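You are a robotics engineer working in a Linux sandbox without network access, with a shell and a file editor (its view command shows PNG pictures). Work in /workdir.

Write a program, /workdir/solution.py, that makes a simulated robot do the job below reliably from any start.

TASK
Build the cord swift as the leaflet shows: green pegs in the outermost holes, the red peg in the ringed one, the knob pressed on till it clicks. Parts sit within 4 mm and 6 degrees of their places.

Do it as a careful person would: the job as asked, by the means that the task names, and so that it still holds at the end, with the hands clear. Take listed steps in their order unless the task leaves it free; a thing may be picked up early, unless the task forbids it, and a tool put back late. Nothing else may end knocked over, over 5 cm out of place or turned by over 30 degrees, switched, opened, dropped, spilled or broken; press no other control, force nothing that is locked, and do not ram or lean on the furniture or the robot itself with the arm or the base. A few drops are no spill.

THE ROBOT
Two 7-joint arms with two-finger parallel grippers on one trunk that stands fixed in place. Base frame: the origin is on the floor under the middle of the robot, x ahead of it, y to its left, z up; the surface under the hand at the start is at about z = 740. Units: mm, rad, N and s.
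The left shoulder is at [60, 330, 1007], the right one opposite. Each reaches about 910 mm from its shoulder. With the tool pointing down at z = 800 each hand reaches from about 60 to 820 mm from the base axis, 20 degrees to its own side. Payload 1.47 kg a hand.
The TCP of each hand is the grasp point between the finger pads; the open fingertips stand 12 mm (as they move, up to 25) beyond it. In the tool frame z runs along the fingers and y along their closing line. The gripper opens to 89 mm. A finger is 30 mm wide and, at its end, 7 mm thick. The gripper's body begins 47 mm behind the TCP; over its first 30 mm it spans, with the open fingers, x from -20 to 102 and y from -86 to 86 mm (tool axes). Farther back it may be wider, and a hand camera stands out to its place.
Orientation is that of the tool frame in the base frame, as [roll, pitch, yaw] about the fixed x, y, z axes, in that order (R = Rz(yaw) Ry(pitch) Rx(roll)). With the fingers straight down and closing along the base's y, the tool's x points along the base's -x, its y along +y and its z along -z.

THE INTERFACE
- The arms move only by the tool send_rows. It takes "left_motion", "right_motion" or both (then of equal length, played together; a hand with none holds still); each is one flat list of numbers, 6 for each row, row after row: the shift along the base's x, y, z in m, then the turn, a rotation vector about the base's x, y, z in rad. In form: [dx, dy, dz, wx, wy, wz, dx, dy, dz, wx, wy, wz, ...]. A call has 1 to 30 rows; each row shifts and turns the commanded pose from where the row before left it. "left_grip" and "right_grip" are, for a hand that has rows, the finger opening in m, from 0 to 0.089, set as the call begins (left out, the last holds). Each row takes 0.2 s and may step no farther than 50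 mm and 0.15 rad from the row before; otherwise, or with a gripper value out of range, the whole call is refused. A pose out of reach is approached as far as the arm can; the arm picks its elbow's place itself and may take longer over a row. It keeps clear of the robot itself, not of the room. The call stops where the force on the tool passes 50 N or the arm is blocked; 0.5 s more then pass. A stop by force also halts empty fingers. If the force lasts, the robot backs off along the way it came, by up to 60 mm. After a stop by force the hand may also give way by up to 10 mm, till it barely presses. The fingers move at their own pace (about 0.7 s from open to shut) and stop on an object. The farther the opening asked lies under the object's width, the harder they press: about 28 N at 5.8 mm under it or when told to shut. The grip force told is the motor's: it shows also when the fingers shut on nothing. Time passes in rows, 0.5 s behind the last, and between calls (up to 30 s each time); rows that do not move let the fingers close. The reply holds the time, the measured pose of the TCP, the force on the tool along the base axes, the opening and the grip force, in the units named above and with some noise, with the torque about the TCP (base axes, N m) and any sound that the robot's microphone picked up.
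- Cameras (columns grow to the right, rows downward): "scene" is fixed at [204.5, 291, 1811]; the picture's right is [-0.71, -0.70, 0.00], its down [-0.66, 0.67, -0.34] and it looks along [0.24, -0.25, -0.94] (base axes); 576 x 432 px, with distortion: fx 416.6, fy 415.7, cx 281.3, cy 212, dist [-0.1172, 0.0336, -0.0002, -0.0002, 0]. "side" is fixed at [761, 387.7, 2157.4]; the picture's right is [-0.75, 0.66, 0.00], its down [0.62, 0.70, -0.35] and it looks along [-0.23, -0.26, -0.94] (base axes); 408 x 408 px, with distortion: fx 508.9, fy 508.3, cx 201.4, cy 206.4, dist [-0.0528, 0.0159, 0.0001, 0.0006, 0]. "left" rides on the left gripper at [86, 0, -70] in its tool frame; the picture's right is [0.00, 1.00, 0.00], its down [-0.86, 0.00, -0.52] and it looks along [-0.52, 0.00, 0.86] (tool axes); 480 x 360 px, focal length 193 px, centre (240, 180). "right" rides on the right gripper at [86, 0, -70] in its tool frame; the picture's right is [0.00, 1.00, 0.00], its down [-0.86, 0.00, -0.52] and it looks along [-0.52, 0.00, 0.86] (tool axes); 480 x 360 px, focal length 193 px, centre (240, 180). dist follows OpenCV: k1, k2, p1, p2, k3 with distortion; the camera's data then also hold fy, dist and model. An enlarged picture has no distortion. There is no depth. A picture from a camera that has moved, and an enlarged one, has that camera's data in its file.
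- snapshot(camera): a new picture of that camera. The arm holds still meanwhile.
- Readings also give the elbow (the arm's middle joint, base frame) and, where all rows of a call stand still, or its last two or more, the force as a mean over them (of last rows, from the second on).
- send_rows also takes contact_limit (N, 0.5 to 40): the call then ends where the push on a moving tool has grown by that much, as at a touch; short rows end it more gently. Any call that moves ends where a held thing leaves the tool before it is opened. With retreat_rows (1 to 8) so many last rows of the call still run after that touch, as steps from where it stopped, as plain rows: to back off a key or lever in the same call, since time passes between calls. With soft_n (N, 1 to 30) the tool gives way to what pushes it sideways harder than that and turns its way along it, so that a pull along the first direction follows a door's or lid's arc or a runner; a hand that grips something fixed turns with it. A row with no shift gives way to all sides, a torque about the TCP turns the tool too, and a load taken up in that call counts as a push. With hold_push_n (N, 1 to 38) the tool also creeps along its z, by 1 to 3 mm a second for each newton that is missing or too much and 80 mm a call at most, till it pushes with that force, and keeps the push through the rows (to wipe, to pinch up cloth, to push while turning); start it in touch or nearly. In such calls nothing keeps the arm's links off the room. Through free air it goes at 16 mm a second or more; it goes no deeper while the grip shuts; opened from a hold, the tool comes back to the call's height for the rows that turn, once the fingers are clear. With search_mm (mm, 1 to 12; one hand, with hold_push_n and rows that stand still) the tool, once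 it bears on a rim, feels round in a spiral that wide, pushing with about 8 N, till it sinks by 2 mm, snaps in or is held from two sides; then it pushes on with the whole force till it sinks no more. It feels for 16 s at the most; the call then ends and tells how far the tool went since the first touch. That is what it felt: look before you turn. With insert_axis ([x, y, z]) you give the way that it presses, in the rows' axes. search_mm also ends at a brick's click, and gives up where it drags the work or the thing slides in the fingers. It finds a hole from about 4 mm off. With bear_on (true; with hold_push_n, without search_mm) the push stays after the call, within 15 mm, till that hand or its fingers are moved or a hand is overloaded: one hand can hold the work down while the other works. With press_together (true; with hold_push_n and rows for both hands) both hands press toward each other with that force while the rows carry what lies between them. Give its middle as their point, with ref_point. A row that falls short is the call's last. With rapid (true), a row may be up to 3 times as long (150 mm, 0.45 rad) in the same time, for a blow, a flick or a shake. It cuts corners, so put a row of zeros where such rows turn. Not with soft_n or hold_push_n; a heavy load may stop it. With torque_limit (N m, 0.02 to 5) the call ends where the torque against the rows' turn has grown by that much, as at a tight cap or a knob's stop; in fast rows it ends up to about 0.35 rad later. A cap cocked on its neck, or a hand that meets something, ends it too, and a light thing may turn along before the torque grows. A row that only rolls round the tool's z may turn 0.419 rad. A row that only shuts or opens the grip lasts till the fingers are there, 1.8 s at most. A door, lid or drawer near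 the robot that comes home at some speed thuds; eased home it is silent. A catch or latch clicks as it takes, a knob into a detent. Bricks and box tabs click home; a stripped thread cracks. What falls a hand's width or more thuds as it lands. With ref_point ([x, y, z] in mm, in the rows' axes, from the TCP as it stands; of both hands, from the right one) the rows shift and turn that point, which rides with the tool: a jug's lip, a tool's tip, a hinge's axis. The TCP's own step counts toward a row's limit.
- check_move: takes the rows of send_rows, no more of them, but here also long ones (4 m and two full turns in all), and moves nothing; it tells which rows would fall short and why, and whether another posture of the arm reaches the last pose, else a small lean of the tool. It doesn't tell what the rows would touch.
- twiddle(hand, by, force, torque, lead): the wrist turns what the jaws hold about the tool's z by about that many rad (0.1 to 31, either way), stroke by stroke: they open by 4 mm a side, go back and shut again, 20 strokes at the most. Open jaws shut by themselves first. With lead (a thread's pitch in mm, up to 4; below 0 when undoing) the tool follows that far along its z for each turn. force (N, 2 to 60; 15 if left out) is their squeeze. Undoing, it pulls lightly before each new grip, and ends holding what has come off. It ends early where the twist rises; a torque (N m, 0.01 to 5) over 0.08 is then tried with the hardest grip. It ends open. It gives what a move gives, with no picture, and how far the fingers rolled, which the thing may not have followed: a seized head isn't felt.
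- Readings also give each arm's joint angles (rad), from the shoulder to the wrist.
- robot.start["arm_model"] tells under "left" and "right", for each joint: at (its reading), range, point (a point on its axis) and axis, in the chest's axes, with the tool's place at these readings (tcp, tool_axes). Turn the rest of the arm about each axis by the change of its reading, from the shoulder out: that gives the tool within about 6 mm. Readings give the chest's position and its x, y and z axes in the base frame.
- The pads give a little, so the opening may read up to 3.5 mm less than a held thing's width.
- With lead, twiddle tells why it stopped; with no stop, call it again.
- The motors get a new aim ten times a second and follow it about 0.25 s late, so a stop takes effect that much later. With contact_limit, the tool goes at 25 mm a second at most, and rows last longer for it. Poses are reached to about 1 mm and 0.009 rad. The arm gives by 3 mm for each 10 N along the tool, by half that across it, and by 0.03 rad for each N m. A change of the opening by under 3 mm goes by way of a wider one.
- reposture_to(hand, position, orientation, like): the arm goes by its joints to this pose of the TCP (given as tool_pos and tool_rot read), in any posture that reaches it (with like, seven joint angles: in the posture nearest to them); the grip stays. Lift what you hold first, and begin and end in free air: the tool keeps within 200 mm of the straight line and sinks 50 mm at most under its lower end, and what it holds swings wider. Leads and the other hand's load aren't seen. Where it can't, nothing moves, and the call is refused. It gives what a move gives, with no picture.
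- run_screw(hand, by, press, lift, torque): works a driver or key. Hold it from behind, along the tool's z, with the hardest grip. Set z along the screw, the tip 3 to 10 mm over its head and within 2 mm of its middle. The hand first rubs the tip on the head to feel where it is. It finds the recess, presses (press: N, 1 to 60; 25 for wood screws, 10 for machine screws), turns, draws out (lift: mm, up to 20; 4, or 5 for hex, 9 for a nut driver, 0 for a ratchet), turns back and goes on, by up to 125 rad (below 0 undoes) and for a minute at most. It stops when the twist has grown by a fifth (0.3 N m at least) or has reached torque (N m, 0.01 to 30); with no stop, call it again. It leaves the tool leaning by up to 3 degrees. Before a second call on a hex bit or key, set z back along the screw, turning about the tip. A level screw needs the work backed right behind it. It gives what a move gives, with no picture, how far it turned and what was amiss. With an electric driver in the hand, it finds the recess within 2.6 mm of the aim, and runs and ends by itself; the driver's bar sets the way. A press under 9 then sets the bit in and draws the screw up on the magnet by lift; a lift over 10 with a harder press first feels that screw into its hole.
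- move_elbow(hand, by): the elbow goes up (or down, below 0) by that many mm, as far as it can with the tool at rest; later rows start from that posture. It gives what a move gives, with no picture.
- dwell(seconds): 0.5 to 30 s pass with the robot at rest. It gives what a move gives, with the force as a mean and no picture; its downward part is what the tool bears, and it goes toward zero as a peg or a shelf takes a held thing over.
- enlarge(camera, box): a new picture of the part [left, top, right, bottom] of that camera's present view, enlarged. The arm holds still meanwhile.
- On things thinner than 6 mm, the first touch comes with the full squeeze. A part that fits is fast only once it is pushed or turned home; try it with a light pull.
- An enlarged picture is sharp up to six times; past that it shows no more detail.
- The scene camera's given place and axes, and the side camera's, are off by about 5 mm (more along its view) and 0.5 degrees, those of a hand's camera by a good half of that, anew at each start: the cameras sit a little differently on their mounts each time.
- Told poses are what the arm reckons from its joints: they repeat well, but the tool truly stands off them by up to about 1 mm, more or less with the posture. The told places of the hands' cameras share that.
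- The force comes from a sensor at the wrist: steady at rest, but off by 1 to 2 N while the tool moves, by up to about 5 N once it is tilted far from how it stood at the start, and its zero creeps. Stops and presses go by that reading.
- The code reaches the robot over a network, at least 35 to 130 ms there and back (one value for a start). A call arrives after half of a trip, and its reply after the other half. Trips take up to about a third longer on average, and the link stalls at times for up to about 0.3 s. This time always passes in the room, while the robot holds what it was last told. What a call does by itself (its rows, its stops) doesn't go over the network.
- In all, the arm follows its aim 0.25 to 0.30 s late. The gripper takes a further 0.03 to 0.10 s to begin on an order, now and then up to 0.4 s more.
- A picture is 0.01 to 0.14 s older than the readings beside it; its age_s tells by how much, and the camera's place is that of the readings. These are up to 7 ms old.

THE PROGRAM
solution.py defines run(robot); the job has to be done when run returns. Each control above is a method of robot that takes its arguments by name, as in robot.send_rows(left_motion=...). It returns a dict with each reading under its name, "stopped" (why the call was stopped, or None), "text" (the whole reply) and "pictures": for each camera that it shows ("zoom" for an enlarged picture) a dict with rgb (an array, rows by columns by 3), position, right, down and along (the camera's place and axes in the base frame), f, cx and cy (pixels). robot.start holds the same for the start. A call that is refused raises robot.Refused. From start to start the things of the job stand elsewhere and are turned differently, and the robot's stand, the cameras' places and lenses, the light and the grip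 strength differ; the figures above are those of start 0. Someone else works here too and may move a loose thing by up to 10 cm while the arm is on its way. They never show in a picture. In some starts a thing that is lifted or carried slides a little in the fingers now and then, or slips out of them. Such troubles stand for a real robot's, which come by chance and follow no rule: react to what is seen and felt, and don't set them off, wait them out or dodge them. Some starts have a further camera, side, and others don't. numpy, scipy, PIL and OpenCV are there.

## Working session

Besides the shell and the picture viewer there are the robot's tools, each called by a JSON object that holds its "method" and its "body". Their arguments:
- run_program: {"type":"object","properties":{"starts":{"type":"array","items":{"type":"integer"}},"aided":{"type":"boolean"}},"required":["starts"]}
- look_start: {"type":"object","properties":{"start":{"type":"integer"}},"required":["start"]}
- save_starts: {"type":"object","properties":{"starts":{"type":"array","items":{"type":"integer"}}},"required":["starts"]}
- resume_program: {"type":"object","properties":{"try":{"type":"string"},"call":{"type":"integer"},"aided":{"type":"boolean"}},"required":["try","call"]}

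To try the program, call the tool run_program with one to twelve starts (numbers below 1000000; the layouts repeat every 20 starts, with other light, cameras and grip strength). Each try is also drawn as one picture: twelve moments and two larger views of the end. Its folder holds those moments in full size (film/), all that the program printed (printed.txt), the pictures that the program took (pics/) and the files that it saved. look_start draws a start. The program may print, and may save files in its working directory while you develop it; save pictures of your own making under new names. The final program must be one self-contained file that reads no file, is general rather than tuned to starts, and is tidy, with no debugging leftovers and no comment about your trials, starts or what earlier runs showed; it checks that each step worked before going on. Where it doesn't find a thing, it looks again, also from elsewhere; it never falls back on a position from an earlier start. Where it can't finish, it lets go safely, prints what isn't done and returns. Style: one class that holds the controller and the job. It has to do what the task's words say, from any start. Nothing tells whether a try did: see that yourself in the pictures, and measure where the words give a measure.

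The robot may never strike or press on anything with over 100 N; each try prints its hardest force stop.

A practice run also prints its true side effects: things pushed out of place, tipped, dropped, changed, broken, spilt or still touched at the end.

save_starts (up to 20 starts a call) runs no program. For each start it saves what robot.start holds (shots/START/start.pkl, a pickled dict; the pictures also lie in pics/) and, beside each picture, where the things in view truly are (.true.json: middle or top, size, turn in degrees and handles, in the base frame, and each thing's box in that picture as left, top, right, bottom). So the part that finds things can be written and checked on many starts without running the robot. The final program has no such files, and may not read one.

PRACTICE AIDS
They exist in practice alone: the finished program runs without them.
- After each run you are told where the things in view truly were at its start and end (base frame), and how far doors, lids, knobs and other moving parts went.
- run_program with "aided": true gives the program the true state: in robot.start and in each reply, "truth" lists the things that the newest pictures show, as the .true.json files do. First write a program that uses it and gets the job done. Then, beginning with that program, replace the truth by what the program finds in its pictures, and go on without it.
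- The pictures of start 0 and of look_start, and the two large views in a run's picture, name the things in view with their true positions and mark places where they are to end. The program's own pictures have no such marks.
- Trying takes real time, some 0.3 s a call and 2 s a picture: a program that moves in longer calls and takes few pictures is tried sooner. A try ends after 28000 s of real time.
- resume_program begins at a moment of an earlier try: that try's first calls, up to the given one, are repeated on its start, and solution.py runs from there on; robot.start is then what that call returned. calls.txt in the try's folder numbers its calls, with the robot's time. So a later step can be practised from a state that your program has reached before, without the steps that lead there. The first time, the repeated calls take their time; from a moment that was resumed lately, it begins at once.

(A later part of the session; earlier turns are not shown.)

View /workdir/v/a.png

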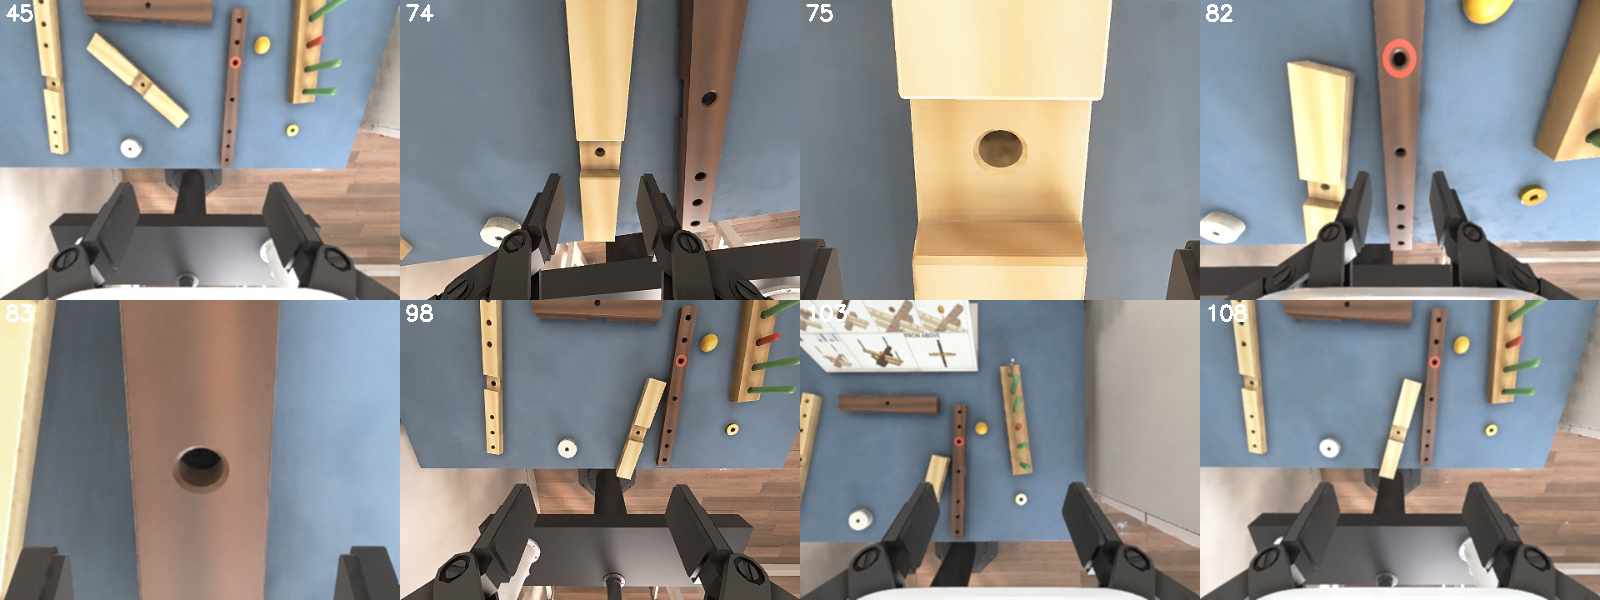

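{"method": "run_program", "body": {"starts": [2002,2003,2004,2005,2006,2007,2008,2009,2010,2011]}}

```text
start 2002: the program ran to its end; ended at 642 s after 473 calls; force stops 0; side effects: none; picture: runs/039_start2002/film.png
truly, at the start (base frame, mm): pale swift foot middle [651.0, 76.0, 754.0], turned -82.0 degrees; dark swift foot middle [651.0, 543.0, 754.0], turned -1.0 degrees; white spacer middle [612.0, 347.0, 750.0], turned -174.0 degrees; pale swift arm middle [656.0, 452.0, 750.0], turned 10.0 degrees; dark swift arm middle [749.0, 59.0, 750.0], turned -89.0 degrees; long green peg middle [490.0, -205.0, 803.0], turned -109.0 degrees; long green peg middle [536.0, -220.0, 803.0], turned -109.0 degrees; long green peg middle [627.0, -251.0, 803.0], turned -109.0 degrees; long green peg middle [672.0, -266.0, 803.0], turned -109.0 degrees; short red peg middle [581.0, -235.0, 778.0], turned -109.0 degrees; brass collar middle [619.0, -116.0, 745.0], turned -100.0 degrees; steel axle middle [717.0, -281.0, 792.0], turned -109.0 degrees; yellow ball knob middle [552.0, -11.0, 754.0], turned 12.0 degrees; battery charger middle [787.0, -670.0, 1103.0], turned -90.0 degrees; battery pack middle [800.0, -670.0, 1148.0], turned -90.0 degrees; left unit top drawer middle [753.0, -915.0, 936.0], slid to 0.0 (shut 0.0, open 420.0)
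truly, at the end (base frame, mm): pale swift foot middle [554.0, 2.0, 754.0], turned -46.0 degrees; dark swift foot middle [554.0, 2.0, 754.0], turned 44.0 degrees; white spacer middle [554.0, 2.0, 778.0], turned 134.0 degrees; pale swift arm middle [554.0, 3.0, 798.0], turned -46.0 degrees; dark swift arm middle [554.0, 3.0, 798.0], turned 45.0 degrees; long green peg middle [666.0, -111.0, 849.0], turned -82.0 degrees; long green peg middle [442.0, 118.0, 849.0], turned -76.0 degrees; long green peg middle [668.0, 115.0, 849.0], turned -49.0 degrees; long green peg middle [440.0, -109.0, 849.0], turned -106.0 degrees; short red peg middle [611.0, 59.0, 824.0], turned -74.0 degrees; brass collar middle [554.0, 3.0, 813.0], turned -103.0 degrees; steel axle middle [554.0, 3.0, 787.0], turned -57.0 degrees; yellow ball knob middle [554.0, 4.0, 833.0], turned 70.0 degrees
truly, parts that move: left unit top drawer slides from 0 (shut) to 420 (open) mm: 0 at the start, 0 to 0 on the way, 0 at the end
The swift is built.

start 2003: the program ran to its end; ended at 628 s after 435 calls; force stops 0; side effects: none; picture: runs/039_start2003/film.png
truly, at the start (base frame, mm): pale swift foot middle [652.0, 164.0, 754.0], turned 3.0 degrees; dark swift foot middle [657.0, 269.0, 754.0], turned -3.0 degrees; white spacer middle [487.0, 69.0, 750.0], turned -28.0 degrees; pale swift arm middle [705.0, 440.0, 750.0], turned -177.0 degrees; dark swift arm middle [678.0, -163.0, 750.0], turned -4.0 degrees; long green peg middle [506.0, -243.0, 803.0], turned -89.0 degrees; long green peg middle [554.0, -242.0, 803.0], turned -89.0 degrees; long green peg middle [650.0, -241.0, 803.0], turned -89.0 degrees; long green peg middle [698.0, -241.0, 803.0],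 turned -89.0 degrees; short red peg middle [602.0, -242.0, 778.0], turned -89.0 degrees; brass collar middle [796.0, 52.0, 745.0], turned -25.0 degrees; steel axle middle [746.0, -240.0, 792.0], turned -89.0 degrees; yellow ball knob middle [533.0, -383.0, 754.0], turned -172.0 degrees; peg block middle [626.0, -241.0, 754.0], turned 1.0 degrees
truly, at the end (base frame, mm): pale swift foot middle [558.0, 11.0, 754.0], turned -135.0 degrees; dark swift foot middle [558.0, 11.0, 754.0], turned -45.0 degrees; white spacer middle [557.0, 12.0, 778.0], turned -33.0 degrees; pale swift arm middle [557.0, 13.0, 798.0], turned -135.0 degrees; dark swift arm middle [557.0, 13.0, 798.0], turned -45.0 degrees; long green peg middle [671.0, 125.0, 849.0], turned -150.0 degrees; long green peg middle [444.0, -100.0, 849.0], turned -63.0 degrees; long green peg middle [671.0, -101.0, 849.0], turned -85.0 degrees; long green peg middle [444.0, 126.0, 849.0], turned -84.0 degrees; short red peg middle [614.0, -44.0, 824.0], turned -148.0 degrees; brass collar middle [557.0, 13.0, 813.0], turned 9.0 degrees; steel axle middle [558.0, 12.0, 787.0], turned -65.0 degrees; yellow ball knob middle [557.0, 14.0, 833.0], turned -158.0 degrees
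The swift is built.

start 2004: the program ran to its end; ended at 700 s after 504 calls; force stops 0; side effects: none; picture: runs/039_start2004/film.png
truly, at the start (base frame, mm): pale swift foot middle [512.0, 41.0, 754.0], turned -88.0 degrees; dark swift foot middle [477.0, 271.0, 754.0], turned -4.0 degrees; white spacer middle [328.0, 19.0, 750.0], turned -178.0 degrees; pale swift arm middle [487.0, 422.0, 750.0], turned 171.0 degrees; dark swift arm middle [420.0, 42.0, 750.0], turned -80.0 degrees; long green peg middle [429.0, -265.0, 803.0], turned -107.0 degrees; long green peg middle [475.0, -279.0, 803.0], turned -107.0 degrees; long green peg middle [567.0, -307.0, 803.0], turned -107.0 degrees; long green peg middle [613.0, -322.0, 803.0], turned -107.0 degrees; short red peg middle [521.0, -293.0, 778.0], turned -107.0 degrees; brass collar middle [502.0, 341.0, 745.0], turned 60.0 degrees; steel axle middle [659.0, -336.0, 792.0], turned -107.0 degrees; yellow ball knob middle [621.0, -49.0, 754.0], turned 0.0 degrees; peg block middle [544.0, -300.0, 754.0], turned -17.0 degrees
truly, at the end (base frame, mm): pale swift foot middle [467.0, -33.0, 754.0], turned -60.0 degrees; dark swift foot middle [466.0, -33.0, 754.0], turned 30.0 degrees; white spacer middle [466.0, -33.0, 778.0], turned 150.0 degrees; pale swift arm middle [466.0, -33.0, 798.0], turned 120.0 degrees; dark swift arm middle [465.0, -33.0, 798.0], turned 30.0 degrees; long green peg middle [545.0, -172.0, 849.0], turned -65.0 degrees; long green peg middle [386.0, 106.0, 849.0], turned -54.0 degrees; long green peg middle [604.0, 47.0, 849.0], turned -55.0 degrees; long green peg middle [326.0, -112.0, 849.0], turned -33.0 degrees; short red peg middle [535.0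, 7.0, 824.0], turned -70.0 degrees; brass collar middle [465.0, -33.0, 813.0], turned -27.0 degrees; steel axle middle [466.0, -33.0, 787.0], turned -72.0 degrees; yellow ball knob middle [465.0, -33.0, 833.0], turned 75.0 degrees
Trouble: the dark foot is not where it was
The swift is built.

start 2005: the program ran to its end; ended at 595 s after 421 calls; force stops 0; side effects: none; picture: runs/039_start2005/film.png
truly, at the start (base frame, mm): pale swift foot middle [502.0, -105.0, 754.0], turned -82.0 degrees; dark swift foot middle [487.0, 215.0, 754.0], turned 5.0 degrees; white spacer middle [654.0, 62.0, 750.0], turned 74.0 degrees; pale swift arm middle [481.0, 316.0, 750.0], turned 171.0 degrees; dark swift arm middle [535.0, -306.0, 750.0], turned -3.0 degrees; long green peg middle [445.0, -407.0, 803.0], turned -82.0 degrees; long green peg middle [492.0, -400.0, 803.0], turned -82.0 degrees; long green peg middle [587.0, -387.0, 803.0], turned -82.0 degrees; long green peg middle [635.0, -381.0, 803.0], turned -82.0 degrees; short red peg middle [540.0, -394.0, 778.0], turned -82.0 degrees; brass collar middle [608.0, -93.0, 745.0], turned 17.0 degrees; steel axle middle [683.0, -374.0, 792.0], turned -82.0 degrees; yellow ball knob middle [414.0, -79.0, 754.0], turned 7.0 degrees; peg block middle [564.0, -391.0, 754.0], turned 8.0 degrees
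truly, at the end (base frame, mm): pale swift foot middle [525.0, 10.0, 754.0], turned -15.0 degrees; dark swift foot middle [525.0, 10.0, 754.0], turned -105.0 degrees; white spacer middle [526.0, 10.0, 778.0], turned 115.0 degrees; pale swift arm middle [525.0, 9.0, 798.0], turned 164.0 degrees; dark swift arm middle [525.0, 9.0, 798.0], turned 75.0 degrees; long green peg middle [679.0, -34.0, 849.0], turned -71.0 degrees; long green peg middle [372.0, 53.0, 849.0], turned -60.0 degrees; long green peg middle [568.0, 163.0, 849.0], turned -41.0 degrees; long green peg middle [483.0, -145.0, 849.0], turned -37.0 degrees; short red peg middle [547.0, 86.0, 824.0], turned -74.0 degrees; brass collar middle [526.0, 9.0, 813.0], turned -22.0 degrees; steel axle middle [525.0, 10.0, 787.0], turned -74.0 degrees; yellow ball knob middle [526.0, 9.0, 833.0], turned -24.0 degrees
The swift is built.

start 2006: the program ran to its end; ended at 753 s after 530 calls; force stops 0; side effects: none; picture: runs/039_start2006/film.png
truly, at the start (base frame, mm): pale swift foot middle [727.0, 173.0, 754.0], turned 65.0 degrees; dark swift foot middle [586.0, 517.0, 754.0], turned -180.0 degrees; white spacer middle [599.0, 163.0, 750.0], turned 85.0 degrees; pale swift arm middle [628.0, 366.0, 750.0], turned 8.0 degrees; dark swift arm middle [669.0, -131.0, 750.0], turned -1.0 degrees; long green peg middle [602.0, -198.0, 803.0], turned -99.0 degrees; long green peg middle [649.0, -206.0, 803.0], turned -99.0 degrees; long green peg middle [744.0, -221.0, 803.0], turned -99.0 degrees; long green peg middle [791.0, -229.0, 803.0], turned -99.0 degrees; short red peg middle [696.0, -213.0, 778.0], turned -99.0 degrees; brass collar middle [590.0, -14.0, 745.0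], turned 54.0 degrees; steel axle middle [838.0, -237.0, 792.0], turned -99.0 degrees; yellow ball knob middle [686.0, -19.0, 754.0], turned -158.0 degrees; battery charger middle [787.0, -670.0, 1103.0], turned -90.0 degrees; battery pack middle [800.0, -670.0, 1148.0], turned -90.0 degrees; left unit top drawer middle [753.0, -915.0, 936.0], slid to 0.0 (shut 0.0, open 420.0)
truly, at the end (base frame, mm): pale swift foot middle [556.0, -2.0, 754.0], turned -45.0 degrees; dark swift foot middle [555.0, -2.0, 754.0], turned -135.0 degrees; white spacer middle [555.0, -2.0, 778.0], turned 78.0 degrees; pale swift arm middle [555.0, -2.0, 798.0], turned -44.0 degrees; dark swift arm middle [555.0, -2.0, 798.0], turned 46.0 degrees; long green peg middle [670.0, -114.0, 849.0], turned -80.0 degrees; long green peg middle [441.0, 110.0, 849.0], turned -96.0 degrees; long green peg middle [667.0, 112.0, 849.0], turned -63.0 degrees; long green peg middle [443.0, -117.0, 849.0], turned -125.0 degrees; short red peg middle [611.0, 55.0, 824.0], turned -109.0 degrees; brass collar middle [555.0, -2.0, 813.0], turned 75.0 degrees; yellow ball knob middle [555.0, -2.0, 833.0], turned -142.0 degrees
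truly, parts that move: left unit top drawer slides from 0 (shut) to 420 (open) mm: 0 at the start, 0 to 0 on the way, 0 at the end
Trouble: the dark arm has slipped out of the fingers
The swift is built.

start 2007: the program ran to its end; ended at 572 s after 409 calls; force stops 0; side effects: none; picture: runs/039_start2007/film.png
truly, at the start (base frame, mm): pale swift foot middle [613.0, 0.0, 754.0], turned 66.0 degrees; dark swift foot middle [501.0, 221.0, 754.0], turned -1.0 degrees; white spacer middle [486.0, -149.0, 750.0], turned -80.0 degrees; pale swift arm middle [568.0, 334.0, 750.0], turned 170.0 degrees; dark swift arm middle [679.0, -262.0, 750.0], turned 8.0 degrees; long green peg middle [514.0, -367.0, 803.0], turned -115.0 degrees; long green peg middle [558.0, -388.0, 803.0], turned -115.0 degrees; long green peg middle [644.0, -429.0, 803.0], turned -115.0 degrees; long green peg middle [688.0, -450.0, 803.0], turned -115.0 degrees; short red peg middle [601.0, -408.0, 778.0], turned -115.0 degrees; brass collar middle [492.0, 23.0, 745.0], turned 40.0 degrees; steel axle middle [731.0, -470.0, 792.0], turned -115.0 degrees; yellow ball knob middle [406.0, 85.0, 754.0], turned 83.0 degrees; peg block middle [623.0, -419.0, 754.0], turned -25.0 degrees
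truly, at the end (base frame, mm): pale swift foot middle [515.0, -126.0, 754.0], turned 60.0 degrees; dark swift foot middle [515.0, -126.0, 754.0], turned -30.0 degrees; white spacer middle [515.0, -126.0, 778.0], turned -35.0 degrees; pale swift arm middle [514.0, -125.0, 798.0], turned 60.0 degrees; dark swift arm middle [514.0, -125.0, 798.0], turned -30.0 degrees; long green peg middle [434.0, -264.0, 849.0], turned -75.0 degrees; long green peg middle [594.0, 13.0, 849.0], turned -51.0 degrees; long green peg middle [652.0, -206.0, 849.0], turned -65.0 degrees; long green peg middle [376.0, -45.0, 849.0], turned -77.0 degrees; short red peg middle [583.0, -165.0, 824.0], turned -97.0 degrees; brass collar middle [514.0, -125.0, 813.0], turned 17.0 degrees; steel axle middle [515.0, -126.0, 787.0], turned -63.0 degrees; yellow ball knob middle [514.0, -125.0, 833.0], turned 67.0 degrees
The swift is built.

start 2008: the program ran to its end; ended at 603 s after 429 calls; force stops 0; side effects: none; picture: runs/039_start2008/film.png
truly, at the start (base frame, mm): pale swift foot middle [668.0, 14.0, 754.0], turned 54.0 degrees; dark swift foot middle [710.0, 278.0, 754.0], turned 4.0 degrees; white spacer middle [513.0, 239.0, 750.0], turned -50.0 degrees; pale swift arm middle [732.0, 417.0, 750.0], turned 15.0 degrees; dark swift arm middle [634.0, -226.0, 750.0], turned 0.0 degrees; long green peg middle [489.0, -289.0, 803.0], turned -90.0 degrees; long green peg middle [537.0, -290.0, 803.0], turned -90.0 degrees; long green peg middle [633.0, -290.0, 803.0], turned -90.0 degrees; long green peg middle [681.0, -290.0, 803.0], turned -90.0 degrees; short red peg middle [585.0, -290.0, 778.0], turned -90.0 degrees; brass collar middle [656.0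, 178.0, 745.0], turned -156.0 degrees; steel axle middle [729.0, -290.0, 792.0], turned -90.0 degrees; yellow ball knob middle [816.0, -45.0, 754.0], turned -151.0 degrees
truly, at the end (base frame, mm): pale swift foot middle [577.0, -32.0, 754.0], turned -45.0 degrees; dark swift foot middle [577.0, -32.0, 754.0], turned 45.0 degrees; white spacer middle [577.0, -31.0, 778.0], turned -89.0 degrees; pale swift arm middle [576.0, -30.0, 798.0], turned -45.0 degrees; dark swift arm middle [576.0, -31.0, 798.0], turned 45.0 degrees; long green peg middle [690.0, -143.0, 849.0], turned -74.0 degrees; long green peg middle [463.0, 83.0, 849.0], turned -47.0 degrees; long green peg middle [689.0, 83.0, 849.0], turned 39.0 degrees; long green peg middle [463.0, -144.0, 849.0], turned -55.0 degrees; short red peg middle [632.0, 26.0, 824.0], turned -139.0 degrees; brass collar middle [576.0, -30.0, 813.0], turned 170.0 degrees; steel axle middle [576.0, -31.0, 787.0], turned -70.0 degrees; yellow ball knob middle [576.0, -30.0, 833.0], turned -62.0 degrees
The swift is built.

start 2009: the program ran to its end; ended at 602 s after 449 calls; force stops 0; side effects: none; picture: runs/039_start2009/film.png
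truly, at the start (base frame, mm): pale swift foot middle [570.0, -126.0, 754.0], turned -162.0 degrees; dark swift foot middle [652.0, 261.0, 754.0], turned -6.0 degrees; white spacer middle [634.0, 48.0, 750.0], turned -66.0 degrees; pale swift arm middle [525.0, 393.0, 750.0], turned -15.0 degrees; dark swift arm middle [580.0, -233.0, 750.0], turned 3.0 degrees; long green peg middle [462.0, -310.0, 803.0], turned -108.0 degrees; long green peg middle [508.0, -325.0, 803.0], turned -108.0 degrees; long green peg middle [599.0, -355.0, 803.0], turned -108.0 degrees; long green peg middle [645.0, -370.0, 803.0], turned -108.0 degrees; short red peg middle [553.0, -340.0, 778.0], turned -108.0 degrees; brass collar middle [561.0, 90.0, 745.0], turned -77.0 degrees; steel axle middle [690.0, -385.0, 792.0], turned -108.0 degrees; yellow ball knob middle [418.0, 60.0, 754.0], turned 80.0 degrees; peg block middle [576.0, -347.0, 754.0], turned -18.0 degrees; battery charger middle [687.0, -770.0, 1103.0], turned -90.0 degrees
truly, at the end (base frame, mm): pale swift foot middle [521.0, -44.0, 754.0], turned 180.0 degrees; dark swift foot middle [521.0, -44.0, 754.0], turned -90.0 degrees; white spacer middle [520.0, -44.0, 778.0], turned -137.0 degrees; pale swift arm middle [520.0, -43.0, 798.0], turned -1.0 degrees; dark swift arm middle [520.0, -43.0, 798.0], turned 88.0 degrees; long green peg middle [680.0, -46.0, 849.0], turned -65.0 degrees; long green peg middle [360.0, -39.0, 849.0], turned -45.0 degrees; long green peg middle [525.0, 117.0, 849.0], turned -58.0 degrees; long green peg middle [516.0, -203.0, 849.0], turned -118.0 degrees; short red peg middle [522.0, 37.0, 824.0], turned -64.0 degrees; brass collar middle [520.0, -43.0, 813.0], turned -110.0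 degrees; steel axle middle [520.0, -43.0, 787.0], turned -57.0 degrees; yellow ball knob middle [520.0, -42.0, 833.0], turned 65.0 degrees
The swift is built.

start 2010: the program ran to its end; ended at 582 s after 409 calls; force stops 0; side effects: none; picture: runs/039_start2010/film.png
truly, at the start (base frame, mm): pale swift foot middle [486.0, 182.0, 754.0], turned 177.0 degrees; dark swift foot middle [518.0, 303.0, 754.0], turned -14.0 degrees; white spacer middle [312.0, 264.0, 750.0], turned -74.0 degrees; pale swift arm middle [487.0, 495.0, 750.0], turned 141.0 degrees; dark swift arm middle [569.0, -23.0, 750.0], turned -127.0 degrees; long green peg middle [285.0, -238.0, 803.0], turned -87.0 degrees; long green peg middle [333.0, -235.0, 803.0], turned -87.0 degrees; long green peg middle [429.0, -231.0, 803.0], turned -87.0 degrees; long green peg middle [477.0, -229.0, 803.0], turned -87.0 degrees; short red peg middle [381.0, -233.0, 778.0], turned -87.0 degrees; brass collar middle [379.0, -113.0, 745.0], turned -122.0 degrees; steel axle middle [525.0, -226.0, 792.0], turned -87.0 degrees; yellow ball knob middle [423.0, -351.0, 754.0], turned 145.0 degrees; peg block middle [405.0, -232.0, 754.0], turned 3.0 degrees; cord swift leaflet middle [811.0, 128.0, 873.0], turned -90.0 degrees
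truly, at the end (base frame, mm): pale swift foot middle [375.0, 36.0, 754.0], turned -134.0 degrees; dark swift foot middle [375.0, 36.0, 754.0], turned -44.0 degrees; white spacer middle [375.0, 37.0, 778.0], turned -107.0 degrees; pale swift arm middle [374.0, 37.0, 798.0], turned -135.0 degrees; dark swift arm middle [374.0, 37.0, 798.0], turned -44.0 degrees; long green peg middle [487.0, 151.0, 849.0], turned -56.0 degrees; long green peg middle [262.0, -77.0, 849.0], turned -32.0 degrees; long green peg middle [488.0, -75.0, 849.0], turned -69.0 degrees; long green peg middle [260.0, 150.0, 849.0], turned 2.0 degrees; short red peg middle [431.0, -19.0, 824.0], turned -22.0 degrees; brass collar middle [375.0, 38.0, 813.0], turned -79.0 degrees; yellow ball knob middle [374.0, 38.0, 833.0], turned 159.0 degrees; battery pack middle [600.0, -670.0, 1148.0], turned -90.0 degrees; battery charger middle [587.0, -670.0, 1103.0], turned -90.0 degrees
The swift is built.

start 2011: the program ran to its end; ended at 685 s after 489 calls; force stops 0; side effects: none; picture: runs/039_start2011/film.png
truly, at the start (base frame, mm): pale swift foot middle [567.0, 178.0, 754.0], turned 173.0 degrees; dark swift foot middle [612.0, 301.0, 754.0], turned 2.0 degrees; white spacer middle [581.0, 28.0, 750.0], turned 69.0 degrees; pale swift arm middle [577.0, 395.0, 750.0], turned 4.0 degrees; dark swift arm middle [658.0, -130.0, 750.0], turned -21.0 degrees; long green peg middle [468.0, -314.0, 803.0], turned -76.0 degrees; long green peg middle [514.0, -303.0, 803.0], turned -76.0 degrees; long green peg middle [608.0, -279.0, 803.0], turned -76.0 degrees; long green peg middle [654.0, -267.0, 803.0], turned -76.0 degrees; short red peg middle [561.0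, -291.0, 778.0], turned -76.0 degrees; brass collar middle [486.0, 19.0, 745.0], turned 143.0 degrees; steel axle middle [701.0, -256.0, 792.0], turned -76.0 degrees; yellow ball knob middle [697.0, 11.0, 754.0], turned 36.0 degrees; battery charger middle [737.0, -720.0, 1103.0], turned -90.0 degrees; battery pack middle [750.0, -720.0, 1148.0], turned -90.0 degrees; left unit top drawer middle [703.0, -965.0, 936.0], slid to 0.0 (shut 0.0, open 420.0)
truly, at the end (base frame, mm): pale swift foot middle [547.0, -49.0, 754.0], turned 150.0 degrees; dark swift foot middle [547.0, -49.0, 754.0], turned -120.0 degrees; white spacer middle [547.0, -48.0, 778.0], turned 23.0 degrees; pale swift arm middle [546.0, -49.0, 798.0], turned -29.0 degrees; dark swift arm middle [546.0, -49.0, 798.0], turned 61.0 degrees; long green peg middle [686.0, -128.0, 849.0], turned -73.0 degrees; long green peg middle [407.0, 30.0, 849.0], turned -43.0 degrees; long green peg middle [625.0, 90.0, 849.0], turned -63.0 degrees; long green peg middle [468.0, -189.0, 849.0], turned -64.0 degrees; short red peg middle [586.0, 20.0, 824.0], turned -75.0 degrees; brass collar middle [547.0, -49.0, 813.0], turned 144.0 degrees; steel axle middle [547.0, -49.0, 787.0], turned -61.0 degrees; yellow ball knob middle [547.0, -49.0, 833.0], turned 5.0 degrees
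truly, parts that move: left unit top drawer slides from 0 (shut) to 420 (open) mm: 0 at the start, 0 to 0 on the way, 0 at the end
The swift is built.
```

```bash
cd /workdir; cmp solution.py runs/039_start2011/solution.py && cmp solution.py runs/038_start2012/solution.py && echo same; python3 - <<'EOF'
import glob,cv2,numpy as np
T=[]
for s in range(2002,2012):
    z=sorted(glob.glob(f'runs/039_start{s}/pics/*zoom*.png'))
    T.append(cv2.putText(cv2.resize(cv2.imread(z[-1]),(288,216)),str(s),(5,20),0,.6,(0,255,255),2))
R=[np.hstack(T[:5]),np.hstack(T[5:])]
for s,ks in ((2006,(5,6,7,8,11)),(2010,(4,5,6,8,11)),(2004,(2,3,4,5,11))):
    f=sorted(glob.glob(f'runs/039_start{s}/film/*.png'))
    R.append(np.hstack([cv2.putText(cv2.resize(cv2.imread(f[k]),(288,216)),f'{s} {f[k].split("_")[-1][:-4]}',(5,20),0,.6,(0,0,255),2) for k in ks]))
cv2.imwrite('v/b.png',np.vstack(R))
EOF
```

```text
same
```

View /workdir/v/b.png

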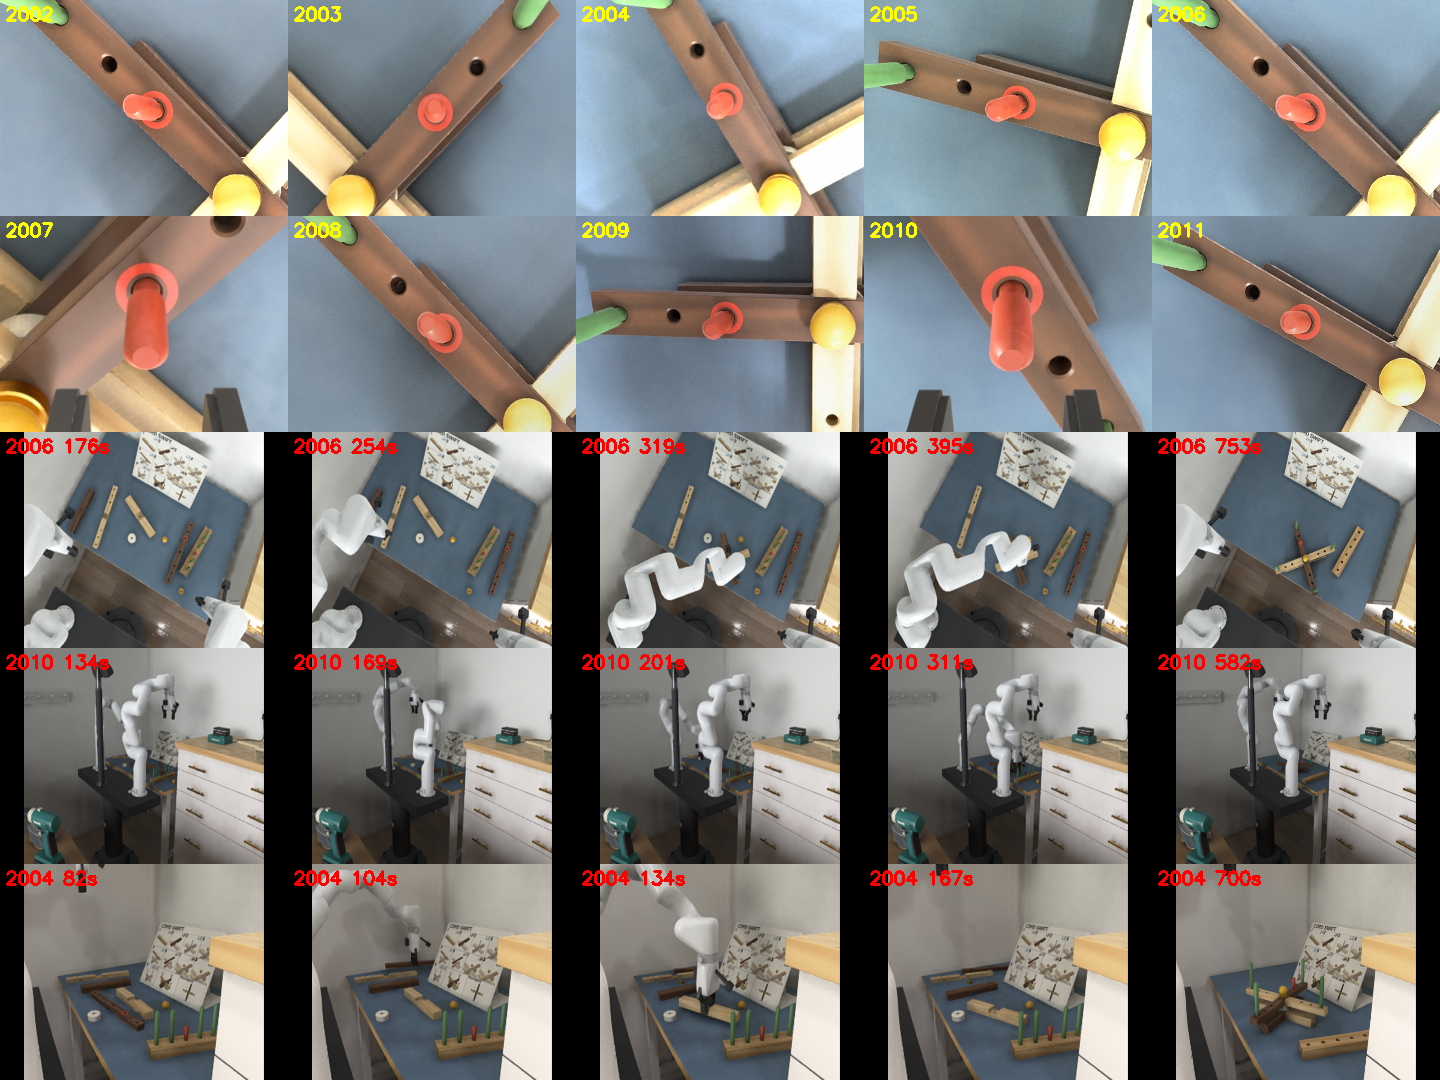

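```bash
cd /workdir; python3 - <<'EOF'
import glob,cv2,numpy as np
R=[]
for s,ks in ((2010,range(18,24)),(2006,range(33,39))):
    z=sorted(glob.glob(f'runs/039_start{s}/pics/*zoom*.png'))
    R.append(np.hstack([cv2.putText(cv2.resize(cv2.imread(z[k]),(240,180)),f'{s} {k}',(5,20),0,.6,(0,255,255),2) for k in ks]))
cv2.imwrite('v/b.png',np.vstack(R))
EOF
```

```text
(no output)
```

View /workdir/v/b.png

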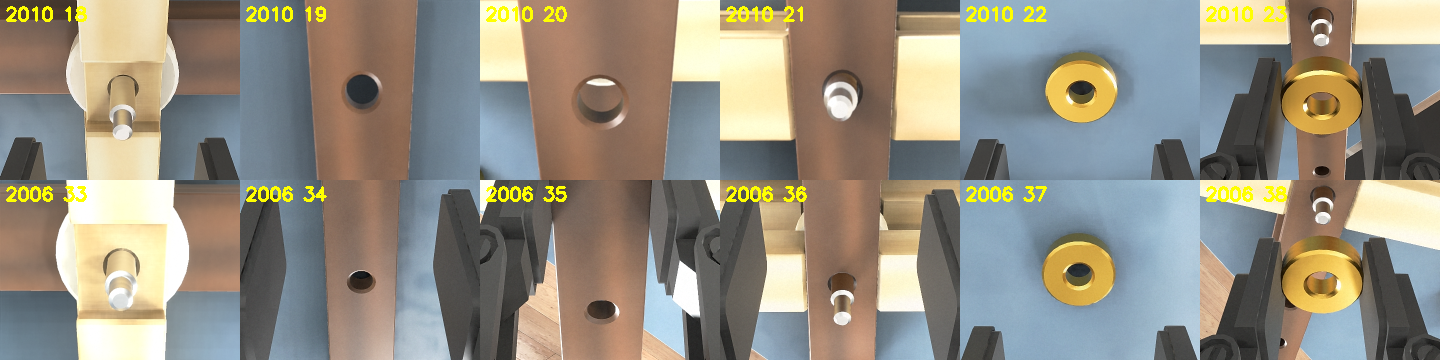

